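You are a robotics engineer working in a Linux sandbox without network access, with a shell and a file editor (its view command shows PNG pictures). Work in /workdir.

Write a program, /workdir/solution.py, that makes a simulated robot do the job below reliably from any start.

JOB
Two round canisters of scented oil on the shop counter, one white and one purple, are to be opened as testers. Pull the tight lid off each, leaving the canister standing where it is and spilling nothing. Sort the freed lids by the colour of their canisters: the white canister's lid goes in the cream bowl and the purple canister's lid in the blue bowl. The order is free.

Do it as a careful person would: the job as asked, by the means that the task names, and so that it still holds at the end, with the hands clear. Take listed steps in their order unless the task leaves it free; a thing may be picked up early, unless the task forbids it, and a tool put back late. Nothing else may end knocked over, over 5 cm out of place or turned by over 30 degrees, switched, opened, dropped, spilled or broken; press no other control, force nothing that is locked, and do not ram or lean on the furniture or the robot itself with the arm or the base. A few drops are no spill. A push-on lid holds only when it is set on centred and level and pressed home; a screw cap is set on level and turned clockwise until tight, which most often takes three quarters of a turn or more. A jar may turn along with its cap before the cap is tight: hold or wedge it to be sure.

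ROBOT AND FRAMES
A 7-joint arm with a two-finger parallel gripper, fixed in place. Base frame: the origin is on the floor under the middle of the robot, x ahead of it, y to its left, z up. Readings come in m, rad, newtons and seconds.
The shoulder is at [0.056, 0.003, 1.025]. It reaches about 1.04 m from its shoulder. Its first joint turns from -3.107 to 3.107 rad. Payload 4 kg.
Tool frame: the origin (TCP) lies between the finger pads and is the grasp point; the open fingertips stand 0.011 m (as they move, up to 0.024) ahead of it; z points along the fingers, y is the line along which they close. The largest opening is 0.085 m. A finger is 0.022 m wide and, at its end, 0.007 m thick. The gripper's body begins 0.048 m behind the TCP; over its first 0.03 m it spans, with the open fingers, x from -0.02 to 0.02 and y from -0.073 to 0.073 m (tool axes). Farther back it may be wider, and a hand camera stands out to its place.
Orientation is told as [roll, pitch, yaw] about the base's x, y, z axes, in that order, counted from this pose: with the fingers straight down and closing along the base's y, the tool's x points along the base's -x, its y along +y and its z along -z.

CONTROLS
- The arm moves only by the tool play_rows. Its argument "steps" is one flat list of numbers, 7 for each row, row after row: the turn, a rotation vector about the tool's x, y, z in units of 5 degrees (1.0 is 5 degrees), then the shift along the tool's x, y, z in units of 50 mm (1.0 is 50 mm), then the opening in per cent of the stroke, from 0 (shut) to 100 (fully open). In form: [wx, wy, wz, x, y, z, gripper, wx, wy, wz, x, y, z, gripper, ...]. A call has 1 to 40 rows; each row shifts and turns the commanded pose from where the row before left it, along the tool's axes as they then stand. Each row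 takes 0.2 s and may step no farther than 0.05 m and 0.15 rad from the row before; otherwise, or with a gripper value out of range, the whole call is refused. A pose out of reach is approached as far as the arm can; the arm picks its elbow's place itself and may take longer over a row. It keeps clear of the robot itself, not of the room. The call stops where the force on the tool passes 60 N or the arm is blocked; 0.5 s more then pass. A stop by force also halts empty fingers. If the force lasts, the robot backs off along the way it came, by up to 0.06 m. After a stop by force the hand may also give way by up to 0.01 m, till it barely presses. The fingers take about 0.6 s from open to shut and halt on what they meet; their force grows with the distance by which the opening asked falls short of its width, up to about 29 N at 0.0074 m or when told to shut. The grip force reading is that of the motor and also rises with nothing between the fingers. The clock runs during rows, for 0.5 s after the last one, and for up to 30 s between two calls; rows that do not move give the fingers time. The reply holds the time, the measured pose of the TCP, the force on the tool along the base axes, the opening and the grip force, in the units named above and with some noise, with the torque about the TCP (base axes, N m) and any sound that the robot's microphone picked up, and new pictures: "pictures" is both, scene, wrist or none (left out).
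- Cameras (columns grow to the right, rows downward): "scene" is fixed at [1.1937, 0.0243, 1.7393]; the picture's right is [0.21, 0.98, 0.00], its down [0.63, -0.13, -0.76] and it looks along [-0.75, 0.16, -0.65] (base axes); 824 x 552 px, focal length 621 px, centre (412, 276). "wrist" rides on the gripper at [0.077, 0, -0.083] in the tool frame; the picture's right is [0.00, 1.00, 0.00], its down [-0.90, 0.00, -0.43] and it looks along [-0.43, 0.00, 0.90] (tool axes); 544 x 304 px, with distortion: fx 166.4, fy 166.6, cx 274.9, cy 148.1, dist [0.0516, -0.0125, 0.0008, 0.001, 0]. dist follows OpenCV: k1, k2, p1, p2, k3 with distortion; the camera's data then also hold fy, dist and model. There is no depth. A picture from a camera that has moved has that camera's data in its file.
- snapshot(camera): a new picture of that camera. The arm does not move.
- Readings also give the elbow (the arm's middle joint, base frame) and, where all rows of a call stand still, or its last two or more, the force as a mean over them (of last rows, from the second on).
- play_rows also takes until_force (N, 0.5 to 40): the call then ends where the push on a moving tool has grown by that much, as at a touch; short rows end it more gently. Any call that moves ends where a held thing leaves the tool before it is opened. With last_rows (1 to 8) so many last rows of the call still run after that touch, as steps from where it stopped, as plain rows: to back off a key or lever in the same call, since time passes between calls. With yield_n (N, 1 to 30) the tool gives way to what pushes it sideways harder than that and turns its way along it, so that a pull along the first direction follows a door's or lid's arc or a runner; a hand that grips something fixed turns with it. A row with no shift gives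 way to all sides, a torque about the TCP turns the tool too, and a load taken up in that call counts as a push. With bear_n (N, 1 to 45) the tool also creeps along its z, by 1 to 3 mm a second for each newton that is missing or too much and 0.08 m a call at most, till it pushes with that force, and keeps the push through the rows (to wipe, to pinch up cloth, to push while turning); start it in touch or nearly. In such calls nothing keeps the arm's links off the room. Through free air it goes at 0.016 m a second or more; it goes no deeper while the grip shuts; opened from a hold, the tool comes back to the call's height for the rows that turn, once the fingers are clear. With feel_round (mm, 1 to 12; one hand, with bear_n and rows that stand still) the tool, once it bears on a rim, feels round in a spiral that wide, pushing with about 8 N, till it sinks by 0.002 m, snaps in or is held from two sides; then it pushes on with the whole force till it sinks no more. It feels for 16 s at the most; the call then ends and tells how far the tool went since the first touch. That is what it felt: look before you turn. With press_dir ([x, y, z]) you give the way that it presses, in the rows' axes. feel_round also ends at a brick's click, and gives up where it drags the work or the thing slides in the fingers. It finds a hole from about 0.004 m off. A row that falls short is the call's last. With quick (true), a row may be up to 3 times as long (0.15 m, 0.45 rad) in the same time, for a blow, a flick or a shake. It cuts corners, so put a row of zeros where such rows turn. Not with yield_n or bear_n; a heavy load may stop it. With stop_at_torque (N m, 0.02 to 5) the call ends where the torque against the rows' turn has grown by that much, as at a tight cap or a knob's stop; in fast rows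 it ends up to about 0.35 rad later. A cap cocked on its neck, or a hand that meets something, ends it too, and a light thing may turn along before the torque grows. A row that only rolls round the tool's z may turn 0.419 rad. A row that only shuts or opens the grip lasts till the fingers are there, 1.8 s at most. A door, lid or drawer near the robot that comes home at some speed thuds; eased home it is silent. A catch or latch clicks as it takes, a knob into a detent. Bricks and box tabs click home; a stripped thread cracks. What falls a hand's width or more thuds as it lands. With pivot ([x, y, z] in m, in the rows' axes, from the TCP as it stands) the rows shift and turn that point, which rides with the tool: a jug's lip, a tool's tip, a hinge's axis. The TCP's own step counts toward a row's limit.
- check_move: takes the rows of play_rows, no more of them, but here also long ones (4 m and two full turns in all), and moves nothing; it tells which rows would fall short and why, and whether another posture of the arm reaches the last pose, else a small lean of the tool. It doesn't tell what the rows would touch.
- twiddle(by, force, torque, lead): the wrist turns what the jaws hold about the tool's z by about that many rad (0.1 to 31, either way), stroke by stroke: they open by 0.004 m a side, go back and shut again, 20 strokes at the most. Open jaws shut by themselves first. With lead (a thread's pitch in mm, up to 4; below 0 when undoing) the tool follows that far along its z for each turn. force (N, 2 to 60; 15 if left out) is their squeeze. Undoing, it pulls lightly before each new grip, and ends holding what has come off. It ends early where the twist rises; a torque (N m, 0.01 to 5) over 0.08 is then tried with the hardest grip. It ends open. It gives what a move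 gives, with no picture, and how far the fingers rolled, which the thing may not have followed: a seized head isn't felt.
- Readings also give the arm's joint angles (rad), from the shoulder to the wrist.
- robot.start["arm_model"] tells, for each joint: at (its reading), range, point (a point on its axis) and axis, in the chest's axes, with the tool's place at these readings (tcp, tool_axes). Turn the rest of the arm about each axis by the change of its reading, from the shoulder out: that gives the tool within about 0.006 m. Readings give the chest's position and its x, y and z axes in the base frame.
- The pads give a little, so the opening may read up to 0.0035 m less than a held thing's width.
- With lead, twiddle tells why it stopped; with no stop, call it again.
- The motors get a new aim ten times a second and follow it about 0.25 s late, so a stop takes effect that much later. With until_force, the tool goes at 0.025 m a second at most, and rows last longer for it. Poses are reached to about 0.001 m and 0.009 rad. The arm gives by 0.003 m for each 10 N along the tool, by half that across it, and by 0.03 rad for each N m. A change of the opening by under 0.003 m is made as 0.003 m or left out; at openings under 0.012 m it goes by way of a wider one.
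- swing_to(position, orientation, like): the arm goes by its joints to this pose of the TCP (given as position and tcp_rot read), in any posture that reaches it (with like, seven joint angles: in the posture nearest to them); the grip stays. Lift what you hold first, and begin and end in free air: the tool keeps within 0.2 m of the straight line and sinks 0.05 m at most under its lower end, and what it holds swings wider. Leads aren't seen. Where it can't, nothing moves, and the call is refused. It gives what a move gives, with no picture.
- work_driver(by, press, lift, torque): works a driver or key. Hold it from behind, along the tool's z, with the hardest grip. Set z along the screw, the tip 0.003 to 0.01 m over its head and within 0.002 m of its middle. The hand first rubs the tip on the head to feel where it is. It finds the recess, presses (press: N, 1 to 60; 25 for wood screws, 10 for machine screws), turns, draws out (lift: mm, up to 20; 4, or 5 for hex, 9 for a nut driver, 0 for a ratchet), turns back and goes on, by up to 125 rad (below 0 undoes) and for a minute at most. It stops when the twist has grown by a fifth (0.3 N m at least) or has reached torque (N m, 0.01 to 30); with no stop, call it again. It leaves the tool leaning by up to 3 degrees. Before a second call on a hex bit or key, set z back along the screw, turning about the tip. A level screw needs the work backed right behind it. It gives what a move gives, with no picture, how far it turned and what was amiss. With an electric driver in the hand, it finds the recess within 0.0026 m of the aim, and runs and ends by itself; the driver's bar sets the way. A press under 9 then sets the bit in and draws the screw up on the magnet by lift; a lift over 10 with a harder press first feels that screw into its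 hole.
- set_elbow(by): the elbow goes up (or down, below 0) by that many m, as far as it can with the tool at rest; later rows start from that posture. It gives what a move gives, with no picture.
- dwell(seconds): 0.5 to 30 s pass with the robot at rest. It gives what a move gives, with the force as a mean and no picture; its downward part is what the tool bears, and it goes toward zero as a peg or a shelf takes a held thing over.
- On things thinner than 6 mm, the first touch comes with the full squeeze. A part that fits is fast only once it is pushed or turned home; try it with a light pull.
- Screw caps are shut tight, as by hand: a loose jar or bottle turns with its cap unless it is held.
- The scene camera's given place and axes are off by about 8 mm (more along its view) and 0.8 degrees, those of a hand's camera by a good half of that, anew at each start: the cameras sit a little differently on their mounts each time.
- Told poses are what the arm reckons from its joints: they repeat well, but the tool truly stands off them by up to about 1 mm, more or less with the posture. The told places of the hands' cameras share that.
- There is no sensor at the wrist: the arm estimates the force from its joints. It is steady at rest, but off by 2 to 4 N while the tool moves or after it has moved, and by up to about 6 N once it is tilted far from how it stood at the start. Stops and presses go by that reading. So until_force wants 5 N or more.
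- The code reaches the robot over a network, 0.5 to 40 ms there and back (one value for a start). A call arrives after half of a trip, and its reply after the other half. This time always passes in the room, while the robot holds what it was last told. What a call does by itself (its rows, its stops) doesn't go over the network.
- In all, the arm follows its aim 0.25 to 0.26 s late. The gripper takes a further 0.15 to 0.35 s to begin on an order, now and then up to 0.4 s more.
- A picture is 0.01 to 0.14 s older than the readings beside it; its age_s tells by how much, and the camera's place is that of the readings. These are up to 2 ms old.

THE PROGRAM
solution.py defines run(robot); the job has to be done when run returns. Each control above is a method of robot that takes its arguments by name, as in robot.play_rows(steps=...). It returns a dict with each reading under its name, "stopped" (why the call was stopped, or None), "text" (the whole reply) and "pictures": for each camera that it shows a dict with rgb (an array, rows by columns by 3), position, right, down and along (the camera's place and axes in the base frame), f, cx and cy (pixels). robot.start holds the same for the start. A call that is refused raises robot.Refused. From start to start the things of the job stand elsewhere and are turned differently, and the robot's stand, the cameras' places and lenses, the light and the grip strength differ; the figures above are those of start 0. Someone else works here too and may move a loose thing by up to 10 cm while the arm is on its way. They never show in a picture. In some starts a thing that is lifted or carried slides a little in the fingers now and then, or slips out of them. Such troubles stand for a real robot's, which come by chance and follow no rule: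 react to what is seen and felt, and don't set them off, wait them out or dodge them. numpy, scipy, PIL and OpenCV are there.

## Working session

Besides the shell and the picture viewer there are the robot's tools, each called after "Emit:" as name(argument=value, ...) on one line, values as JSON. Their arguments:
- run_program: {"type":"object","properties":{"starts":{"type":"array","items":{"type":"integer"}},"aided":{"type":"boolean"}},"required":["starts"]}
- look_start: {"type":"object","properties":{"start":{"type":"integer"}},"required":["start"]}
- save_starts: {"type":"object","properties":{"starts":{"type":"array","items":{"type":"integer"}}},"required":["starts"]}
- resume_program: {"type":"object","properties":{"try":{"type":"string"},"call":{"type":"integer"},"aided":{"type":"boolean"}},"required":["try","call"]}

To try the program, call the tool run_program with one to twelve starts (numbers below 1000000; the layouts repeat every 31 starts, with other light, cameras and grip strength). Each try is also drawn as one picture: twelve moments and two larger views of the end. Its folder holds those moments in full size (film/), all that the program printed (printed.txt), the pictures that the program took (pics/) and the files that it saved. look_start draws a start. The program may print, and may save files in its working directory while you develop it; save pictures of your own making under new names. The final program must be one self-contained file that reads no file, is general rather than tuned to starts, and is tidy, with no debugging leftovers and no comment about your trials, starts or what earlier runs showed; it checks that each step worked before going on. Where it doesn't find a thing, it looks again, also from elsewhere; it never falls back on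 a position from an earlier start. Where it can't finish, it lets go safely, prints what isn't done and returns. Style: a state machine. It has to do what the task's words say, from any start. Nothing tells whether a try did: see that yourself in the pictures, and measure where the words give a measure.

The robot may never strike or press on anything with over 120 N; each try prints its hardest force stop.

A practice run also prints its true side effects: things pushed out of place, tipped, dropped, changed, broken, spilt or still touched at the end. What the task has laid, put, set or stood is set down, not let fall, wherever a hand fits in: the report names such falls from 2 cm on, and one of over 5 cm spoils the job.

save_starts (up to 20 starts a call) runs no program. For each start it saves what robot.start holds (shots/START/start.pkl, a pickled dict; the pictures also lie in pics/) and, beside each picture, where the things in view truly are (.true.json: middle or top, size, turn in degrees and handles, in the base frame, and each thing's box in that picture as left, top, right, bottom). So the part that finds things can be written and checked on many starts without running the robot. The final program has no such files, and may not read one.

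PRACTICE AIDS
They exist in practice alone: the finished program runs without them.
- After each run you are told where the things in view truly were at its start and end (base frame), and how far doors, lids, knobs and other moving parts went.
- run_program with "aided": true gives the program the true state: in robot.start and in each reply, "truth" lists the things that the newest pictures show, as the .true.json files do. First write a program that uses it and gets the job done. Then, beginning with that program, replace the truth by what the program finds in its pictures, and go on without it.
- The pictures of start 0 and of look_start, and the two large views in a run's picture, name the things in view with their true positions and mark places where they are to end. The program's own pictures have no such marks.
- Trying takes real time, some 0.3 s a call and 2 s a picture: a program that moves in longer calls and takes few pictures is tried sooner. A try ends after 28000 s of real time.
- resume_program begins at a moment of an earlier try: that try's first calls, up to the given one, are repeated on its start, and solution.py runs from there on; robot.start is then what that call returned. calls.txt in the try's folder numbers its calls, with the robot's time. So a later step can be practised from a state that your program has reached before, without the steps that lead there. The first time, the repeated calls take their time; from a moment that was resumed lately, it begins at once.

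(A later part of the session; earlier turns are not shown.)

View /workdir/runs/030_start1033/film.png

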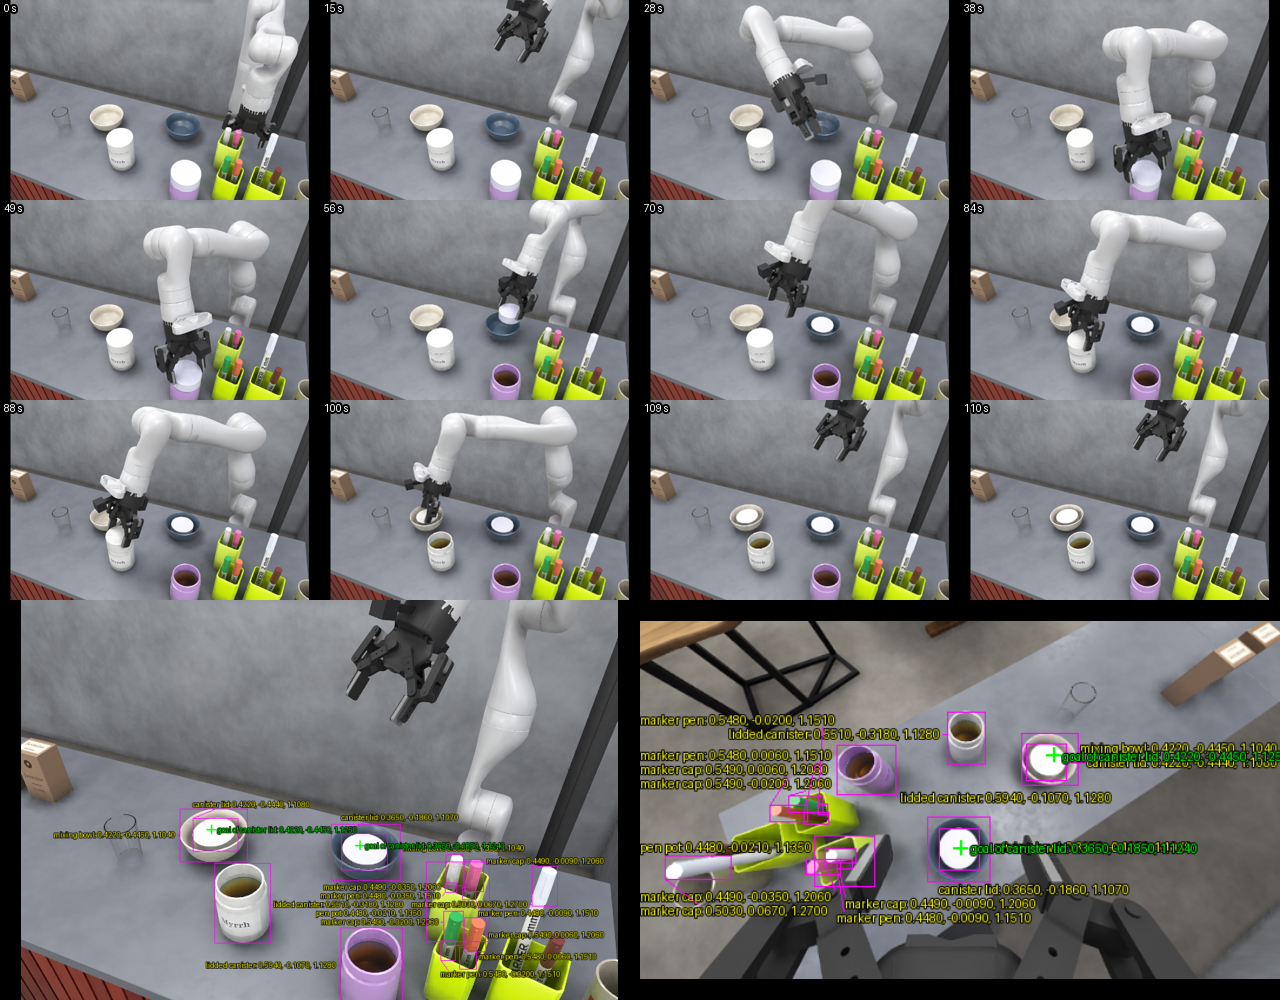

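Emit:
run_program(starts=[1035,1036,1037,1038,1039,1040,1041,1042,1043,1044,1045,1046])

```text
start 1035: the program ran to its end; ended at 111 s after 69 calls; force stops 0; side effects: none; picture: runs/031_start1035/film.png
truly, at the start (base frame, m): lidded canister middle [0.775, 0.083, 1.128], turned 130.0 degrees; canister lid middle [0.775, 0.083, 1.173], turned 130.0 degrees; mixing bowl middle [0.578, -0.07, 1.104], turned 90.0 degrees; lidded canister middle [0.757, 0.272, 1.128], turned -134.0 degrees; canister lid middle [0.757, 0.272, 1.173], turned -134.0 degrees; mixing bowl middle [0.537, 0.257, 1.104], turned 136.0 degrees; kraft gift box middle [0.55, -0.2, 1.135], turned 90.0 degrees; small glass middle [0.72, -0.116, 1.119], turned 90.0 degrees; marker cap middle [0.671, 0.423, 1.206], turned 90.0 degrees; pen pot middle [0.67, 0.437, 1.135], turned 80.0 degrees; kraft gift box middle [0.55, -0.3, 1.135], turned 90.0 degrees; marker cap middle [0.671, 0.449, 1.206], turned 90.0 degrees; marker pen middle [0.77, 0.438, 1.151], turned 90.0 degrees
truly, at the end (base frame, m): lidded canister middle [0.777, 0.082, 1.128], turned 129.0 degrees; canister lid middle [0.578, -0.069, 1.107], turned 115.0 degrees; mixing bowl middle [0.578, -0.07, 1.104], turned 90.0 degrees; lidded canister middle [0.757, 0.274, 1.128], turned -134.0 degrees; canister lid middle [0.536, 0.257, 1.107], turned -123.0 degrees; mixing bowl middle [0.537, 0.257, 1.104], turned 136.0 degrees; kraft gift box middle [0.55, -0.2, 1.135], turned 90.0 degrees; small glass middle [0.72, -0.116, 1.119], turned 90.0 degrees
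Both canisters are open and each lid lies in its bowl.

start 1036: the program ran to its end; ended at 115 s after 76 calls; force stops 0; side effects: none; picture: runs/031_start1036/film.png
truly, at the start (base frame, m): lidded canister middle [0.463, 0.156, 1.128], turned 49.0 degrees; canister lid middle [0.463, 0.156, 1.173], turned 49.0 degrees; mixing bowl middle [0.598, 0.362, 1.104], turned 123.0 degrees; lidded canister middle [0.709, 0.035, 1.128], turned 42.0 degrees; canister lid middle [0.709, 0.035, 1.173], turned 42.0 degrees; mixing bowl middle [0.742, 0.257, 1.104], turned 144.0 degrees; marker pen middle [0.746, -0.067, 1.151], turned -45.0 degrees; pen pot middle [0.756, -0.077, 1.129], turned -55.0 degrees; marker cap middle [0.745, -0.068, 1.206], turned -45.0 degrees; marker cap middle [0.764, -0.086, 1.206], turned -45.0 degrees; pen pot middle [0.825, -0.132, 1.129], turned -55.0 degrees; marker pen middle [0.832, -0.105, 1.183], turned -45.0 degrees; marker pen middle [0.834, -0.141, 1.151], turned -45.0 degrees; pen pot middle [0.816, 0.004, 1.135], turned -55.0 degrees; marker cap middle [0.806, 0.014, 1.206], turned -45.0 degrees; marker cap middle [0.833, -0.141, 1.206], turned -45.0 degrees
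truly, at the end (base frame, m): lidded canister middle [0.464, 0.159, 1.128], turned 49.0 degrees; canister lid middle [0.597, 0.362, 1.108], turned 61.0 degrees; mixing bowl middle [0.598, 0.362, 1.104], turned 123.0 degrees; lidded canister middle [0.71, 0.036, 1.128], turned 42.0 degrees; canister lid middle [0.742, 0.257, 1.107], turned 67.0 degrees; mixing bowl middle [0.742, 0.257, 1.104], turned 144.0 degrees; small glass middle [0.389, 0.361, 1.119], turned -45.0 degrees; marker cap middle [0.745, -0.068, 1.206], turned -45.0 degrees
Both canisters are open and each lid lies in its bowl.

start 1037: the program ran to its end; ended at 104 s after 67 calls; force stops 0; side effects: none; picture: runs/031_start1037/film.png
truly, at the start (base frame, m): lidded canister middle [0.613, 0.138, 1.128], turned 50.0 degrees; canister lid middle [0.613, 0.138, 1.173], turned 50.0 degrees; mixing bowl middle [0.692, 0.028, 1.104], turned -155.0 degrees; lidded canister middle [0.643, 0.327, 1.128], turned 163.0 degrees; canister lid middle [0.643, 0.327, 1.173], turned 163.0 degrees; mixing bowl middle [0.45, 0.109, 1.104], turned 99.0 degrees; small glass middle [0.835, -0.049, 1.119], turned 135.0 degrees; marker cap middle [0.418, 0.298, 1.206], turned 135.0 degrees; pen pot middle [0.408, 0.308, 1.135], turned 125.0 degrees; marker pen middle [0.4, 0.316, 1.151], turned 135.0 degrees; marker cap middle [0.4, 0.317, 1.206], turned 135.0 degrees
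truly, at the end (base frame, m): lidded canister middle [0.614, 0.14, 1.128], turned 50.0 degrees; canister lid middle [0.691, 0.028, 1.108], turned 69.0 degrees; mixing bowl middle [0.692, 0.028, 1.104], turned -155.0 degrees; lidded canister middle [0.644, 0.328, 1.128], turned 163.0 degrees; canister lid middle [0.449, 0.111, 1.107], turned 148.0 degrees; mixing bowl middle [0.45, 0.109, 1.104], turned 99.0 degrees; marker cap middle [0.418, 0.298, 1.206], turned 135.0 degrees; marker cap middle [0.4, 0.317, 1.206], turned 135.0 degrees; marker pen middle [0.4, 0.316, 1.151], turned 135.0 degrees; marker cap middle [0.384, 0.408, 1.27], turned 135.0 degrees; pen pot middle [0.408, 0.308, 1.135], turned 125.0 degrees; marker cap middle [0.479, 0.38, 1.206], turned 135.0 degrees; marker cap middle [0.46, 0.398, 1.206], turned 135.0 degrees; marker pen middle [0.478, 0.379, 1.151], turned 135.0 degrees; marker pen middle [0.392, 0.417, 1.183], turned 135.0 degrees; marker pen middle [0.46, 0.397, 1.151], turned 135.0 degrees
Both canisters are open and each lid lies in its bowl.

start 1038: the program ran to its end; ended at 97 s after 67 calls; force stops 0; side effects: none; picture: runs/031_start1038/film.png
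truly, at the start (base frame, m): lidded canister middle [0.441, 0.175, 1.128], turned -2.0 degrees; canister lid middle [0.441, 0.175, 1.173], turned -2.0 degrees; mixing bowl middle [0.596, 0.378, 1.104], turned 170.0 degrees; lidded canister middle [0.486, 0.025, 1.128], turned 139.0 degrees; canister lid middle [0.486, 0.025, 1.173], turned 139.0 degrees; mixing bowl middle [0.621, 0.127, 1.104], turned -99.0 degrees; pen pot middle [0.43, -0.166, 1.129], turned -100.0 degrees; pen pot middle [0.53, -0.151, 1.135], turned -100.0 degrees; marker pen middle [0.53, -0.163, 1.151], turned -90.0 degrees; marker cap middle [0.529, -0.137, 1.206], turned -90.0 degrees; pen pot middle [0.44, -0.254, 1.129], turned -100.0 degrees; marker cap middle [0.529, -0.163, 1.206], turned -90.0 degrees; marker cap middle [0.439, -0.266, 1.206], turned -90.0 degrees; tip cup middle [0.45, -0.352, 1.129], turned -90.0 degrees
truly, at the end (base frame, m): lidded canister middle [0.441, 0.175, 1.128], turned -2.0 degrees; canister lid middle [0.441, 0.175, 1.173], turned -2.0 degrees; mixing bowl middle [0.596, 0.378, 1.104], turned 170.0 degrees; lidded canister middle [0.487, 0.027, 1.128], turned 140.0 degrees; canister lid middle [0.621, 0.126, 1.108], turned 144.0 degrees; mixing bowl middle [0.621, 0.127, 1.104], turned -99.0 degrees; marker cap middle [0.429, -0.152, 1.206], turned -90.0 degrees; marker cap middle [0.529, -0.137, 1.206], turned -90.0 degrees; marker cap middle [0.429, -0.178, 1.206], turned -90.0 degrees; marker cap middle [0.529, -0.163, 1.206], turned -90.0 degrees; marker pen middle [0.43, -0.152, 1.151], turned -90.0 degrees; small glass middle [0.48, 0.402, 1.119], turned -90.0 degrees; marker pen middle [0.43, -0.178, 1.151], turned -90.0 degrees; marker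 cap middle [0.475, -0.239, 1.27], turned -90.0 degrees; pen pot middle [0.43, -0.166, 1.129], turned -100.0 degrees; pen pot middle [0.53, -0.151, 1.135], turned -100.0 degrees
Not done: the white canister's lid is not in the cream bowl (the canister was not found again).

start 1039: the program ran to its end; ended at 104 s after 67 calls; force stops 0; side effects: none; picture: runs/031_start1039/film.png
truly, at the start (base frame, m): lidded canister middle [0.222, -0.761, 1.128], turned 113.0 degrees; canister lid middle [0.222, -0.761, 1.173], turned 113.0 degrees; mixing bowl middle [0.069, -0.71, 1.104], turned 125.0 degrees; lidded canister middle [0.326, -0.68, 1.128], turned 60.0 degrees; canister lid middle [0.326, -0.68, 1.173], turned 60.0 degrees; mixing bowl middle [0.114, -0.507, 1.104], turned -67.0 degrees; tip cup middle [0.623, -0.439, 1.129], turned 45.0 degrees; marker pen middle [0.534, -0.509, 1.183], turned 45.0 degrees; marker pen middle [0.569, -0.507, 1.151], turned 45.0 degrees; marker pen middle [0.433, -0.516, 1.151], turned 45.0 degrees; pen pot middle [0.561, -0.515, 1.129], turned 35.0 degrees; marker cap middle [0.57, -0.508, 1.206], turned 45.0 degrees; marker cap middle [0.433, -0.517, 1.206], turned 45.0 degrees; marker cap middle [0.525, -0.501, 1.27], turned 45.0 degrees; pen pot middle [0.424, -0.525, 1.135], turned 35.0 degrees; marker cap middle [0.415, -0.535, 1.206], turned 45.0 degrees
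truly, at the end (base frame, m): lidded canister middle [0.221, -0.761, 1.128], turned 111.0 degrees; canister lid middle [0.068, -0.709, 1.107], turned 122.0 degrees; mixing bowl middle [0.069, -0.71, 1.104], turned 125.0 degrees; lidded canister middle [0.327, -0.68, 1.128], turned 57.0 degrees; canister lid middle [0.112, -0.505, 1.107], turned 42.0 degrees; mixing bowl middle [0.114, -0.507, 1.104], turned -67.0 degrees; marker cap middle [0.415, -0.535, 1.206], turned 45.0 degrees; marker cap middle [0.433, -0.517, 1.206], turned 45.0 degrees; marker pen middle [0.414, -0.535, 1.151], turned 45.0 degrees; marker pen middle [0.433, -0.516, 1.151], turned 45.0 degrees; pen pot middle [0.424, -0.525, 1.135], turned 35.0 degrees; marker cap middle [0.525, -0.501, 1.27], turned 45.0 degrees; marker cap middle [0.496, -0.595, 1.206], turned 45.0 degrees; marker cap middle [0.515, -0.577, 1.206], turned 45.0 degrees
Both canisters are open and each lid lies in its bowl.

start 1040: the program ran to its end; ended at 105 s after 68 calls; force stops 0; side effects: none; picture: runs/031_start1040/film.png
truly, at the start (base frame, m): lidded canister middle [0.766, 0.196, 1.128], turned -7.0 degrees; canister lid middle [0.766, 0.196, 1.173], turned -7.0 degrees; mixing bowl middle [0.803, -0.043, 1.104], turned -46.0 degrees; lidded canister middle [0.619, 0.211, 1.128], turned 144.0 degrees; canister lid middle [0.619, 0.211, 1.173], turned 144.0 degrees; mixing bowl middle [0.569, 0.053, 1.104], turned 155.0 degrees; pen pot middle [0.509, 0.297, 1.135], turned 125.0 degrees; marker cap middle [0.52, 0.288, 1.206], turned 135.0 degrees; marker cap middle [0.501, 0.306, 1.206], turned 135.0 degrees; marker pen middle [0.58, 0.368, 1.151], turned 135.0 degrees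; pen pot middle [0.57, 0.378, 1.129], turned 125.0 degrees; marker cap middle [0.58, 0.368, 1.206], turned 135.0 degrees; marker cap middle [0.562, 0.387, 1.206], turned 135.0 degrees; marker pen middle [0.494, 0.406, 1.183], turned 135.0 degrees; marker cap middle [0.486, 0.397, 1.27], turned 135.0 degrees; pen pot middle [0.501, 0.433, 1.129], turned 125.0 degrees
truly, at the end (base frame, m): lidded canister middle [0.767, 0.198, 1.128], turned -7.0 degrees; canister lid middle [0.803, -0.041, 1.107], turned -25.0 degrees; mixing bowl middle [0.803, -0.043, 1.104], turned -46.0 degrees; lidded canister middle [0.62, 0.212, 1.128], turned 144.0 degrees; canister lid middle [0.569, 0.052, 1.107], turned 102.0 degrees; mixing bowl middle [0.569, 0.053, 1.104], turned 155.0 degrees; marker cap middle [0.52, 0.288, 1.206], turned 135.0 degrees; marker cap middle [0.501, 0.306, 1.206], turned 135.0 degrees; marker pen middle [0.519, 0.287, 1.151], turned 135.0 degrees; marker pen middle [0.501, 0.305, 1.151], turned 135.0 degrees; marker cap middle [0.486, 0.397, 1.27], turned 135.0 degrees; pen pot middle [0.509, 0.297, 1.135], turned 125.0 degrees; marker cap middle [0.58, 0.368, 1.206], turned 135.0 degrees; marker cap middle [0.562, 0.387, 1.206], turned 135.0 degrees; marker pen middle [0.494, 0.406, 1.183], turned 135.0 degrees; marker pen middle [0.58, 0.368, 1.151], turned 135.0 degrees
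Both canisters are open and each lid lies in its bowl.

start 1041: the program ran to its end; ended at 103 s after 67 calls; force stops 0; side effects: none; picture: runs/031_start1041/film.png
truly, at the start (base frame, m): lidded canister middle [0.516, -0.526, 1.128], turned -57.0 degrees; canister lid middle [0.516, -0.526, 1.173], turned -57.0 degrees; mixing bowl middle [0.471, -0.706, 1.104], turned 64.0 degrees; lidded canister middle [0.584, -0.319, 1.128], turned -140.0 degrees; canister lid middle [0.584, -0.319, 1.173], turned -140.0 degrees; mixing bowl middle [0.434, -0.369, 1.104], turned 100.0 degrees; marker pen middle [0.62, -0.176, 1.151], turned 90.0 degrees; pen pot middle [0.62, -0.188, 1.135], turned 80.0 degrees; marker cap middle [0.621, -0.176, 1.206], turned 90.0 degrees; marker cap middle [0.621, -0.202, 1.206], turned 90.0 degrees; marker pen middle [0.686, -0.1, 1.183], turned 90.0 degrees; pen pot middle [0.71, -0.086, 1.129], turned 80.0 degrees; marker cap middle [0.675, -0.101, 1.27], turned 90.0 degrees; marker cap middle [0.711, -0.074, 1.206], turned 90.0 degrees; tip cup middle [0.7, 0.012, 1.129], turned 90.0 degrees; marker pen middle [0.72, -0.161, 1.151], turned 90.0 degrees
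truly, at the end (base frame, m): lidded canister middle [0.518, -0.525, 1.128], turned -57.0 degrees; canister lid middle [0.472, -0.705, 1.107], turned -67.0 degrees; mixing bowl middle [0.471, -0.706, 1.104], turned 64.0 degrees; lidded canister middle [0.585, -0.317, 1.128], turned -138.0 degrees; canister lid middle [0.433, -0.369, 1.107], turned 179.0 degrees; mixing bowl middle [0.434, -0.369, 1.104], turned 100.0 degrees; marker cap middle [0.621, -0.202, 1.206], turned 90.0 degrees; marker cap middle [0.621, -0.176, 1.206], turned 90.0 degrees; marker pen middle [0.62, -0.202, 1.151], turned 90.0 degrees; marker pen middle [0.62, -0.176, 1.151], turned 90.0 degrees; pen pot middle [0.62, -0.188, 1.135], turned 80.0 degrees; marker cap middle [0.675, -0.101, 1.27], turned 90.0 degrees; marker cap middle [0.721, -0.187, 1.206], turned 90.0 degrees; marker cap middle [0.721, -0.161, 1.206], turned 90.0 degrees
Both canisters are open and each lid lies in its bowl.

start 1042: the program ran to its end; ended at 103 s after 67 calls; force stops 0; side effects: none; picture: runs/031_start1042/film.png
truly, at the start (base frame, m): lidded canister middle [0.578, -0.454, 1.128], turned 74.0 degrees; canister lid middle [0.578, -0.454, 1.173], turned 74.0 degrees; mixing bowl middle [0.433, -0.584, 1.104], turned -47.0 degrees; lidded canister middle [0.555, -0.208, 1.128], turned 61.0 degrees; canister lid middle [0.555, -0.208, 1.173], turned 61.0 degrees; mixing bowl middle [0.415, -0.415, 1.104], turned 158.0 degrees; pen pot middle [0.52, -0.05, 1.135], turned 80.0 degrees; marker pen middle [0.52, -0.038, 1.151], turned 90.0 degrees; marker cap middle [0.521, -0.038, 1.206], turned 90.0 degrees; marker cap middle [0.521, -0.064, 1.206], turned 90.0 degrees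; marker pen middle [0.587, 0.038, 1.183], turned 90.0 degrees; pen pot middle [0.62, -0.036, 1.129], turned 80.0 degrees; marker pen middle [0.62, -0.05, 1.151], turned 90.0 degrees; marker pen middle [0.62, -0.024, 1.151], turned 90.0 degrees; pen pot middle [0.61, 0.052, 1.129], turned 80.0 degrees; marker cap middle [0.575, 0.037, 1.27], turned 90.0 degrees
truly, at the end (base frame, m): lidded canister middle [0.579, -0.454, 1.128], turned 72.0 degrees; canister lid middle [0.433, -0.583, 1.107], turned 54.0 degrees; mixing bowl middle [0.433, -0.584, 1.104], turned -47.0 degrees; lidded canister middle [0.556, -0.207, 1.128], turned 60.0 degrees; canister lid middle [0.415, -0.414, 1.107], turned 23.0 degrees; mixing bowl middle [0.415, -0.415, 1.104], turned 158.0 degrees; marker cap middle [0.521, -0.064, 1.206], turned 90.0 degrees; marker cap middle [0.521, -0.038, 1.206], turned 90.0 degrees; marker pen middle [0.52, -0.038, 1.151], turned 90.0 degrees; pen pot middle [0.52, -0.05, 1.135], turned 80.0 degrees; marker cap middle [0.575, 0.037, 1.27], turned 90.0 degrees; marker cap middle [0.621, -0.05, 1.206], turned 90.0 degrees; marker cap middle [0.621, -0.024, 1.206], turned 90.0 degrees; marker pen middle [0.62, -0.05, 1.151], turned 90.0 degrees; marker pen middle [0.587, 0.038, 1.183], turned 90.0 degrees; marker pen middle [0.62, -0.024, 1.151], turned 90.0 degrees
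Both canisters are open and each lid lies in its bowl.

start 1043: the program ran to its end; ended at 115 s after 69 calls; force stops 0; side effects: none; picture: runs/031_start1043/film.png
truly, at the start (base frame, m): lidded canister middle [0.852, 0.101, 1.128], turned -143.0 degrees; canister lid middle [0.852, 0.101, 1.173], turned -143.0 degrees; mixing bowl middle [0.743, -0.052, 1.104], turned 169.0 degrees; lidded canister middle [0.621, 0.215, 1.128], turned -125.0 degrees; canister lid middle [0.621, 0.215, 1.173], turned -125.0 degrees; mixing bowl middle [0.562, 0.07, 1.104], turned 3.0 degrees; pen pot middle [0.528, 0.279, 1.135], turned 125.0 degrees; marker cap middle [0.538, 0.269, 1.206], turned 135.0 degrees; marker pen middle [0.519, 0.287, 1.151], turned 135.0 degrees; marker cap middle [0.52, 0.288, 1.206], turned 135.0 degrees; marker pen middle [0.598, 0.35, 1.151], turned 135.0 degrees; pen pot middle [0.588, 0.36, 1.129], turned 125.0 degrees; marker cap middle [0.598, 0.351, 1.206], turned 135.0 degrees; marker pen middle [0.579, 0.368, 1.151], turned 135.0 degrees; marker cap middle [0.58, 0.369, 1.206], turned 135.0 degrees; marker pen middle [0.512, 0.388, 1.183], turned 135.0 degrees
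truly, at the end (base frame, m): lidded canister middle [0.852, 0.1, 1.128], turned -143.0 degrees; canister lid middle [0.743, -0.052, 1.108], turned -157.0 degrees; mixing bowl middle [0.743, -0.052, 1.104], turned 169.0 degrees; lidded canister middle [0.62, 0.216, 1.128], turned -124.0 degrees; canister lid middle [0.56, 0.07, 1.107], turned 153.0 degrees; mixing bowl middle [0.562, 0.07, 1.104], turned 3.0 degrees; marker cap middle [0.538, 0.269, 1.206], turned 135.0 degrees; marker cap middle [0.52, 0.288, 1.206], turned 135.0 degrees; marker pen middle [0.537, 0.269, 1.151], turned 135.0 degrees; marker pen middle [0.519, 0.287, 1.151], turned 135.0 degrees; marker cap middle [0.504, 0.379, 1.27], turned 135.0 degrees; pen pot middle [0.528, 0.279, 1.135], turned 125.0 degrees; marker cap middle [0.598, 0.351, 1.206], turned 135.0 degrees; marker cap middle [0.58, 0.369, 1.206], turned 135.0 degrees; marker pen middle [0.512, 0.388, 1.183], turned 135.0 degrees; marker pen middle [0.598, 0.35, 1.151], turned 135.0 degrees
Both canisters are open and each lid lies in its bowl.

start 1044: the program ran to its end; ended at 105 s after 67 calls; force stops 0; side effects: none; picture: runs/031_start1044/film.png
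truly, at the start (base frame, m): lidded canister middle [0.72, 0.185, 1.128], turned 174.0 degrees; canister lid middle [0.72, 0.185, 1.173], turned 174.0 degrees; mixing bowl middle [0.745, -0.009, 1.104], turned 33.0 degrees; lidded canister middle [0.542, 0.238, 1.128], turned -16.0 degrees; canister lid middle [0.542, 0.238, 1.173], turned -16.0 degrees; mixing bowl middle [0.525, 0.028, 1.104], turned 90.0 degrees; marker pen middle [0.494, 0.313, 1.151], turned 135.0 degrees; small glass middle [0.911, -0.034, 1.119], turned 135.0 degrees; marker cap middle [0.494, 0.313, 1.206], turned 135.0 degrees; pen pot middle [0.484, 0.322, 1.135], turned 125.0 degrees; marker pen middle [0.475, 0.331, 1.151], turned 135.0 degrees
truly, at the end (base frame, m): lidded canister middle [0.721, 0.187, 1.128], turned 174.0 degrees; canister lid middle [0.745, -0.01, 1.107], turned 157.0 degrees; mixing bowl middle [0.745, -0.009, 1.104], turned 33.0 degrees; lidded canister middle [0.54, 0.24, 1.128], turned -16.0 degrees; canister lid middle [0.526, 0.027, 1.107], turned -112.0 degrees; mixing bowl middle [0.525, 0.028, 1.104], turned 90.0 degrees; marker cap middle [0.494, 0.313, 1.206], turned 135.0 degrees; marker cap middle [0.476, 0.331, 1.206], turned 135.0 degrees; marker pen middle [0.494, 0.313, 1.151], turned 135.0 degrees; marker pen middle [0.475, 0.331, 1.151], turned 135.0 degrees; pen pot middle [0.484, 0.322, 1.135], turned 125.0 degrees; marker cap middle [0.461, 0.423, 1.27], turned 135.0 degrees; marker cap middle [0.555, 0.394, 1.206], turned 135.0 degrees; marker cap middle [0.537, 0.412, 1.206], turned 135.0 degrees; marker pen middle [0.469, 0.431, 1.183], turned 135.0 degrees; marker pen middle [0.554, 0.393, 1.151], turned 135.0 degrees
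Both canisters are open and each lid lies in its bowl.

start 1045: the program ran to its end; ended at 105 s after 67 calls; force stops 0; side effects: none; picture: runs/031_start1045/film.png
truly, at the start (base frame, m): lidded canister middle [0.881, 0.103, 1.128], turned -122.0 degrees; canister lid middle [0.881, 0.103, 1.173], turned -122.0 degrees; mixing bowl middle [0.779, -0.049, 1.104], turned -158.0 degrees; lidded canister middle [0.672, 0.284, 1.128], turned -22.0 degrees; canister lid middle [0.672, 0.284, 1.173], turned -22.0 degrees; mixing bowl middle [0.582, 0.122, 1.104], turned -19.0 degrees; marker pen middle [0.518, 0.288, 1.151], turned 135.0 degrees; pen pot middle [0.508, 0.298, 1.135], turned 125.0 degrees; marker cap middle [0.519, 0.288, 1.206], turned 135.0 degrees; marker pen middle [0.5, 0.306, 1.151], turned 135.0 degrees; marker cap middle [0.5, 0.307, 1.206], turned 135.0 degrees; pen pot middle [0.569, 0.379, 1.129], turned 125.0 degrees; marker cap middle [0.579, 0.37, 1.206], turned 135.0 degrees
truly, at the end (base frame, m): lidded canister middle [0.881, 0.105, 1.128], turned -121.0 degrees; canister lid middle [0.779, -0.05, 1.107], turned -129.0 degrees; mixing bowl middle [0.779, -0.049, 1.104], turned -158.0 degrees; lidded canister middle [0.673, 0.285, 1.128], turned -22.0 degrees; canister lid middle [0.582, 0.123, 1.107], turned -39.0 degrees; mixing bowl middle [0.582, 0.122, 1.104], turned -19.0 degrees; marker cap middle [0.519, 0.288, 1.206], turned 135.0 degrees; marker cap middle [0.5, 0.307, 1.206], turned 135.0 degrees; marker pen middle [0.518, 0.288, 1.151], turned 135.0 degrees; marker pen middle [0.5, 0.306, 1.151], turned 135.0 degrees; pen pot middle [0.508, 0.298, 1.135], turned 125.0 degrees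; marker cap middle [0.485, 0.398, 1.27], turned 135.0 degrees; marker cap middle [0.579, 0.37, 1.206], turned 135.0 degrees; marker cap middle [0.561, 0.388, 1.206], turned 135.0 degrees; marker pen middle [0.578, 0.369, 1.151], turned 135.0 degrees; marker pen middle [0.494, 0.407, 1.183], turned 135.0 degrees
Both canisters are open and each lid lies in its bowl.

start 1046: the program ran to its end; ended at 107 s after 67 calls; force stops 0; side effects: none; picture: runs/031_start1046/film.png
truly, at the start (base frame, m): lidded canister middle [0.815, 0.069, 1.128], turned 100.0 degrees; canister lid middle [0.815, 0.069, 1.173], turned 100.0 degrees; mixing bowl middle [0.807, -0.172, 1.104], turned -65.0 degrees; lidded canister middle [0.699, 0.156, 1.128], turned -134.0 degrees; canister lid middle [0.699, 0.156, 1.173], turned -134.0 degrees; mixing bowl middle [0.583, -0.052, 1.104], turned 116.0 degrees; marker pen middle [0.581, 0.226, 1.151], turned 135.0 degrees; pen pot middle [0.589, 0.217, 1.135], turned 125.0 degrees; marker pen middle [0.599, 0.207, 1.151], turned 135.0 degrees; marker cap middle [0.581, 0.226, 1.206], turned 135.0 degrees; marker cap middle [0.599, 0.208, 1.206], turned 135.0 degrees; marker pen middle [0.573, 0.327, 1.183], turned 135.0 degrees; marker cap middle [0.565, 0.318, 1.27], turned 135.0 degrees; pen pot middle [0.649, 0.298, 1.129], turned 125.0 degrees; marker pen middle [0.659, 0.289, 1.151], turned 135.0 degrees; marker pen middle [0.641, 0.307, 1.151], turned 135.0 degrees
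truly, at the end (base frame, m): lidded canister middle [0.816, 0.07, 1.128], turned 100.0 degrees; canister lid middle [0.807, -0.171, 1.107], turned 84.0 degrees; mixing bowl middle [0.807, -0.172, 1.104], turned -65.0 degrees; lidded canister middle [0.699, 0.158, 1.128], turned -132.0 degrees; canister lid middle [0.583, -0.053, 1.107], turned -143.0 degrees; mixing bowl middle [0.583, -0.052, 1.104], turned 117.0 degrees; marker cap middle [0.599, 0.208, 1.206], turned 135.0 degrees; marker cap middle [0.581, 0.226, 1.206], turned 135.0 degrees; marker pen middle [0.599, 0.207, 1.151], turned 135.0 degrees; marker cap middle [0.565, 0.318, 1.27], turned 135.0 degrees; marker pen middle [0.581, 0.226, 1.151], turned 135.0 degrees; pen pot middle [0.589, 0.217, 1.135], turned 125.0 degrees; marker cap middle [0.66, 0.289, 1.206], turned 135.0 degrees; marker cap middle [0.641, 0.307, 1.206], turned 135.0 degrees; marker pen middle [0.573, 0.327, 1.183], turned 135.0 degrees; marker cap middle [0.572, 0.363, 1.206], turned 135.0 degrees
Both canisters are open and each lid lies in its bowl.
```

```bash
cd /workdir && python3 dev/rep.py 31 31 | grep '==' ; cat dev/pic.py; cat runs/031_start1038/trace.txt
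```

```text
== 031_start1035 ~ G(4)@20 P@31 G(2)@45 P@54.
== 031_start1036 ~ G(2)@20 carry:27 P@31 hover:38 G(2)@47 carry:54 P@58.
== 031_start1037 ~ G(2)@20 P@29 G(2)@43 P@52.
== 031_start1038 ~ G(2)@20 P@29 hover:36 find_moved_canister:38 hover:40 find_moved_canister:42[SHORT(row 15, 16, 17, 18, 19 (row 15: the arm would meet the robot's body; sho)] choose:52.
== 031_start1039 ~ G(2)@20 P@29 G(2)@43 P@52.
== 031_start1040 ~ G(3)@20 P@30 G(2)@44 P@53.
== 031_start1041 ~ G(2)@20 P@29 G(2)@43 P@52.
== 031_start1042 ~ G(2)@20 P@29 G(2)@43 P@52.
== 031_start1043 ~ G(2)@20 P@29 G(4)@43 P@54.
== 031_start1044 ~ G(2)@20 P@29 G(2)@43 P@52.
== 031_start1045 ~ G(2)@20 P@29 G(2)@43 P@52.
== 031_start1046 ~ G(2)@20 P@29 G(2)@43 P@52.
"""python3 dev/pic.py RUN:N[:cam] ... -> pics/z.png"""
import sys,glob,pickle,numpy as np,cv2
ims=[];cache={}
for a in sys.argv[1:]:
    p=a.split(':'); d=glob.glob('runs/'+p[0])[0]
    L=cache.setdefault(d,None) or pickle.load(open(d+'/log.pkl','rb')); cache[d]=L
    l=[x for x in L if x['n']==int(p[1])][0]
    cam=p[2] if len(p)>2 else list(l['pictures'])[-1]
    im=l['pictures'][cam]['rgb'][...,::-1].copy()
    im=cv2.resize(im,(816,456) if cam=='wrist' else (680,456)); im=np.pad(im,((0,0),(0,816-im.shape[1]),(0,0)))
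    cv2.putText(im,a+' '+l['state'],(5,20),0,.6,(0,0,255),2); ims.append(im)
if len(ims)%2: ims.append(ims[0]*0)
cv2.imwrite('pics/z.png',np.vstack([np.hstack(ims[i:i+2]) for i in range(0,len(ims),2)]))
unfold:1 survey:3 choose:5 hover:5 calibrate:7 hover:13 reach:15 grip:19 pry:20[pop#21] lift:23 carry:27 set_down:29 release:32 check:34 choose:36 hover:36 find_moved_canister:38 hover:40 find_moved_canister:42[SHORT(row 15, 16, 17, 18, 19 (row 15: the arm would meet the robot's body; sho)] choose:52 park:52 report:54
```

View /workdir/runs/031_start1038/film.png

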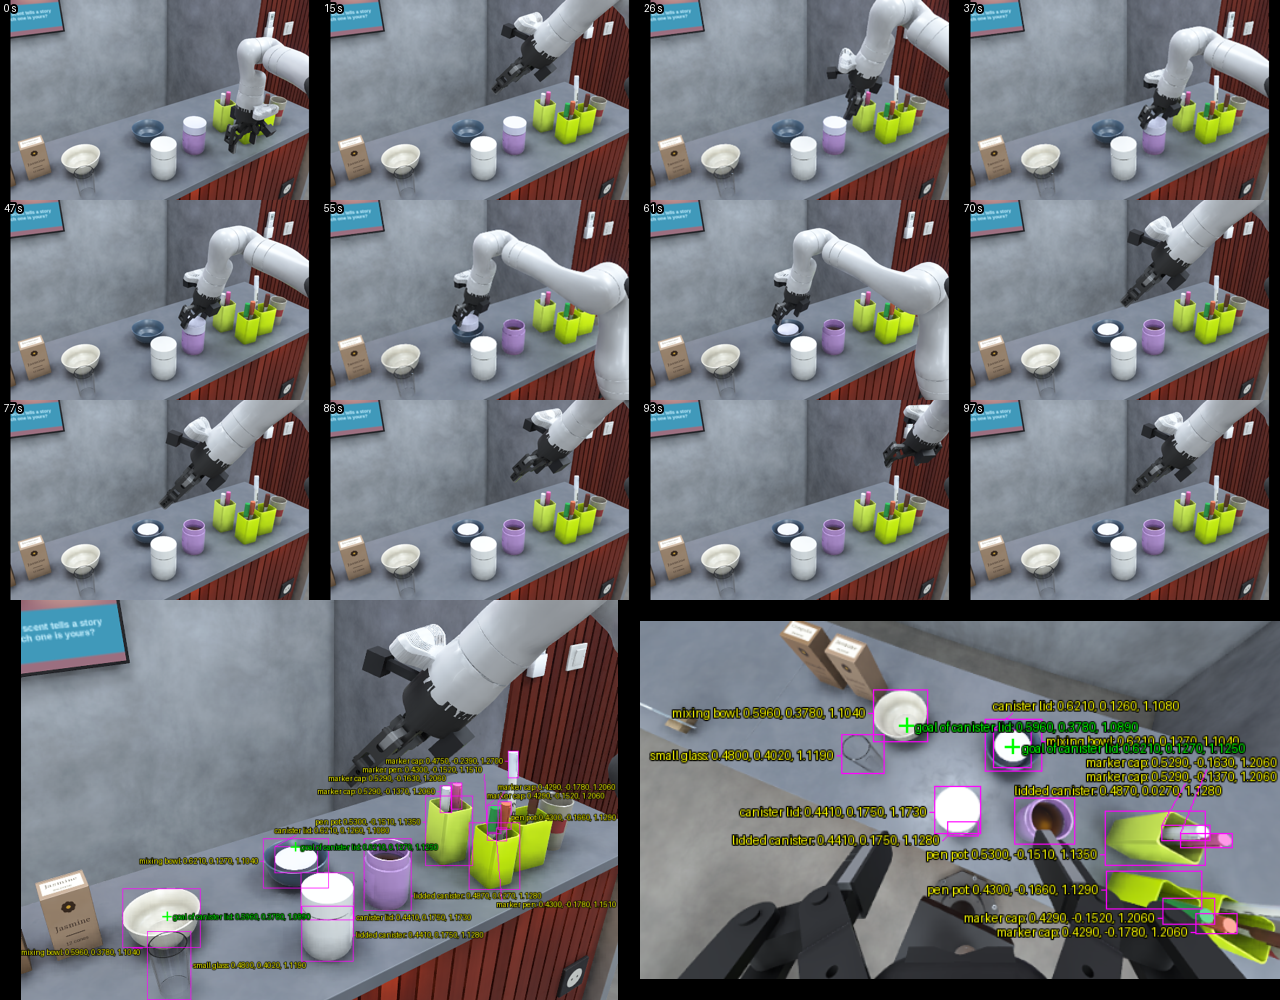

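```bash
cd /workdir && python3 - <<'E'
import pickle,numpy as np
np.set_printoptions(precision=3,suppress=True)
L=pickle.load(open('runs/031_start1038/log.pkl','rb'))
for l in L:
    if l['n']<5 or 22<l['n']<27 or l['n']>33:
        print(l['n'],l['state'],np.array(l['position']),list(l.get('pictures') or {}),l.get('stopped'))
        for A in l.get('after',[]): print('    after',A['state'],{k:v[:2] for k,v in A['places'].items()},'lid',A['lid'],'off',A['off'])
E
python3 dev/pic.py 031_start1038:37:wrist 031_start1038:39:wrist 031_start1038:39:scene 031_start1038:41:wrist
```

```text
0 start [ 0.365 -0.077  1.129] ['scene', 'wrist'] None
1 unfold [ 0.463 -0.103  1.389] [] None
2 unfold [0.389 0.14  1.389] [] None
    after unfold {'purple': array([0.462, 0.038]), 'white': array([0.416, 0.188]), 'cream': array([0.564, 0.392]), 'blue': array([0.591, 0.142])} lid None off {'wrist': array([0., 0., 0.]), 'scene': array([0., 0., 0.])}
3 survey [0.389 0.14  1.389] [] None
4 survey [0.389 0.14  1.389] ['scene', 'wrist'] None
    after survey {'purple': array([0.49 , 0.026]), 'white': array([0.552, 0.327]), 'cream': array([0.599, 0.381]), 'blue': array([0.626, 0.129])} lid None off {'wrist': array([0., 0., 0.]), 'scene': array([ 0.035, -0.012,  0.   ])}
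    after choose {'purple': array([0.49 , 0.026]), 'white': array([0.552, 0.327]), 'cream': array([0.599, 0.381]), 'blue': array([0.626, 0.129])} lid [0.49  0.026 1.187] off {'wrist': array([0., 0., 0.]), 'scene': array([ 0.035, -0.012,  0.   ])}
23 lift [0.487 0.028 1.191] ['scene'] None
24 lift [0.487 0.026 1.201] [] None
25 lift [0.487 0.026 1.2  ] ['scene'] None
26 lift [0.486 0.025 1.236] [] None
    after lift {'purple': array([0.486, 0.025]), 'white': array([0.552, 0.327]), 'cream': array([0.599, 0.381]), 'blue': array([0.626, 0.129])} lid [0.486 0.026 1.187] off {'wrist': array([-0.002,  0.001,  0.001]), 'scene': array([ 0.035, -0.012,  0.   ])}
34 check [0.62  0.127 1.169] ['scene', 'wrist'] None
35 check [0.62  0.127 1.169] [] None
    after check {'purple': array([0.486, 0.025]), 'white': array([0.552, 0.327]), 'cream': array([0.599, 0.381]), 'blue': array([0.621, 0.127])} lid [0.486 0.026 1.187] off {'wrist': array([-0.002,  0.001,  0.001]), 'scene': array([ 0.035, -0.012,  0.   ])}
    after choose {'purple': array([0.486, 0.025]), 'white': array([0.552, 0.327]), 'cream': array([0.599, 0.381]), 'blue': array([0.621, 0.127])} lid [0.552 0.327 1.187] off {'wrist': array([-0.002,  0.001,  0.001]), 'scene': array([ 0.035, -0.012,  0.   ])}
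36 hover [0.501 0.294 1.272] [] None
37 hover [0.501 0.294 1.272] ['wrist'] None
    after hover {'purple': array([0.486, 0.025]), 'white': array([0.552, 0.327]), 'cream': array([0.599, 0.381]), 'blue': array([0.621, 0.127])} lid [0.552 0.327 1.187] off {'wrist': array([-0.002,  0.001,  0.001]), 'scene': array([ 0.035, -0.012,  0.   ])}
38 find_moved_canister [0.357 0.199 1.39 ] [] None
39 find_moved_canister [0.357 0.199 1.389] ['scene', 'wrist'] None
    after find_moved_canister {'purple': array([0.486, 0.025]), 'white': array([0.544, 0.339]), 'cream': array([0.598, 0.38 ]), 'blue': array([0.624, 0.128])} lid [0.544 0.339 1.187] off {'wrist': array([-0.002,  0.001,  0.001]), 'scene': array([ 0.034, -0.012,  0.   ])}
40 hover [0.495 0.304 1.272] [] None
41 hover [0.494 0.304 1.272] ['wrist'] None
    after hover {'purple': array([0.486, 0.025]), 'white': array([0.544, 0.339]), 'cream': array([0.598, 0.38 ]), 'blue': array([0.624, 0.128])} lid [0.544 0.339 1.187] off {'wrist': array([-0.002,  0.001,  0.001]), 'scene': array([ 0.034, -0.012,  0.   ])}
42 find_moved_canister [0.352 0.206 1.389] [] None
43 find_moved_canister [0.353 0.206 1.389] ['scene', 'wrist'] None
44 find_moved_canister [0.233 0.315 1.389] [] None
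45 find_moved_canister [0.234 0.315 1.389] ['scene', 'wrist'] None
46 find_moved_canister [0.411 0.057 1.389] [] None
47 find_moved_canister [0.411 0.057 1.389] ['scene', 'wrist'] None
48 find_moved_canister [ 0.388 -0.137  1.389] [] None
49 find_moved_canister [ 0.388 -0.137  1.389] ['scene', 'wrist'] None
50 find_moved_canister [ 0.388 -0.137  1.389] [] None
51 find_moved_canister [ 0.388 -0.137  1.389] ['scene', 'wrist'] None
    after find_moved_canister {'purple': array([0.486, 0.025]), 'white': array([0.544, 0.339]), 'cream': array([0.594, 0.375]), 'blue': array([0.62 , 0.125])} lid [0.544 0.339 1.187] off {'wrist': array([-0.002,  0.001,  0.001]), 'scene': array([ 0.03 , -0.017,  0.   ])}
    after choose {'purple': array([0.486, 0.025]), 'white': array([0.544, 0.339]), 'cream': array([0.594, 0.375]), 'blue': array([0.62 , 0.125])} lid [0.544 0.339 1.187] off {'wrist': array([-0.002,  0.001,  0.001]), 'scene': array([ 0.03 , -0.017,  0.   ])}
52 park [0.387 0.142 1.39 ] [] None
53 park [0.387 0.141 1.39 ] ['scene', 'wrist'] None
    after park {'purple': array([0.486, 0.025]), 'white': array([0.544, 0.339]), 'cream': array([0.598, 0.379]), 'blue': array([0.623, 0.128])} lid [0.544 0.339 1.187] off {'wrist': array([-0.002,  0.001,  0.001]), 'scene': array([ 0.033, -0.012,  0.   ])}
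    after report {'purple': array([0.486, 0.025]), 'white': array([0.544, 0.339]), 'cream': array([0.598, 0.379]), 'blue': array([0.623, 0.128])} lid [0.544 0.339 1.187] off {'wrist': array([-0.002,  0.001,  0.001]), 'scene': array([ 0.033, -0.012,  0.   ])}
```

View /workdir/pics/z.png

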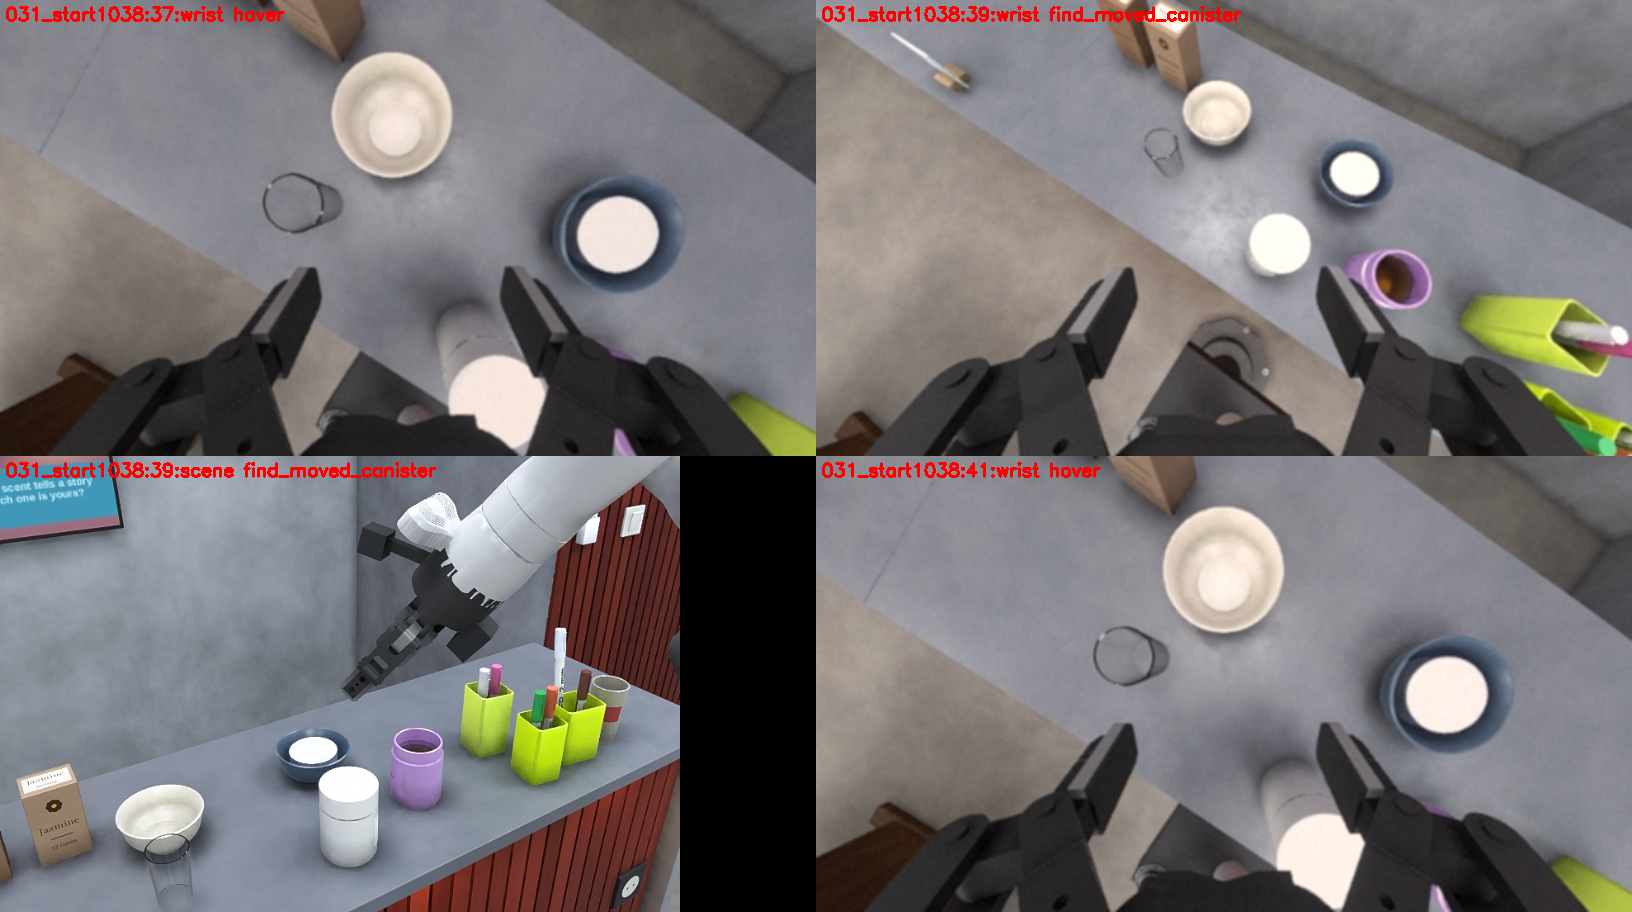

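```bash
cd /workdir && ls shots | tr '\n' ' '; ls shots/0 shots/0/pics; python3 -c "
import json,glob
f=glob.glob('shots/0/pics/*scene*.true.json')[0]; print(open(f).read()[:900])"; ls runs | wc -l; nproc; cat dev/t_scene.py | head -30
```

```text
0 1 10 11 12 13 14 15 16 17 18 19 2 21 22 23 24 25 26 28 29 3 30 4 5 6 7 8 9 shots/0:
pics
start.pkl

shots/0/pics:
000_scene.json
000_scene.png
000_scene.true.json
000_wrist.json
000_wrist.png
000_wrist.true.json
{"time_s": 0.0, "things": [{"name": "lidded canister", "centre": [0.699, 0.199, 1.128], "size": [0.076, 0.076, 0.097], "yaw": -36.0, "tilt": 0, "foot_top_z": [1.079, 1.176], "box": [427, 364, 490, 424]}, {"name": "canister lid", "centre": [0.699, 0.199, 1.173], "size": [0.076, 0.076, 0.028], "yaw": -36.0, "tilt": 0, "foot_top_z": [1.159, 1.187], "box": [429, 324, 492, 385]}, {"name": "mixing bowl", "centre": [0.73, -0.011, 1.104], "size": [0.116, 0.113, 0.049], "yaw": -148.0, "tilt": 0, "foot_top_z": [1.079, 1.128], "box": [243, 388, 342, 477]}, {"name": "lidded canister", "centre": [0.624, 0.385, 1.128], "size": [0.076, 0.076, 0.097], "yaw": -49.0, "tilt": 0, "foot_top_z": [1.079, 1.176], "box": [540, 298, 602, 360]}, {"name": "canister lid", "centre": [0.624, 0.385, 1.173], "size": [0.076, 0.076, 0.028], "yaw": -49.0, "tilt": 0, "foot_top_z": [1.159, 1.187], "box": [548, 269, 608, 321]
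107
2
import sys,json,pickle,time,glob; sys.path.insert(0,'.')
from solution import *
np.set_printoptions(precision=3,suppress=True,linewidth=200)
def check(tag,d,cam,T,verbose):
    t0=time.time(); v=View(d,cam)
    can=[np.array(t['centre']) for t in T if t['name']=='lidded canister']; b=[np.array(t['centre']) for t in T if t['name']=='mixing bowl']
    c=find_canisters(v,SHOULDER,1.0); B={k:find_bowl(v,k,SHOULDER,1.0) for k in ('cream','blue')}
    e=[None if x is None else ((x-y)[:2]*1000).round().astype(int).tolist() for x,y in zip([c.get('white'),c.get('purple'),B['cream'],B['blue']],can+b)]
    L=find_lids(v,LID_TOP,SHOULDER,1.0)
    C=[find_circles(v,im,BOWL_RIM,BOWL_RADIUS,SHOULDER,1.0,.4,.6,True) for im in (v.light-v.blue,2*v.blue)]
    print(tag,*e,'|',*['%.2f/%.1f'%(l.support,l.radius*1000) for l in L],*['| '+' '.join('%.2f/%.1f'%(l.support,l.radius*1000) for l in c) for c in C])
for f in sorted(glob.glob('shots/*/start.pkl'),key=lambda f:int(f.split('/')[1])):
    s=f.split('/')[1]
    if len(sys.argv)>1 and int(s)<int(sys.argv[1]): continue
    check(s,pickle.load(open(f,'rb')),'scene',json.load(open(f'shots/{s}/pics/000_scene.true.json'))['things'],0)
```

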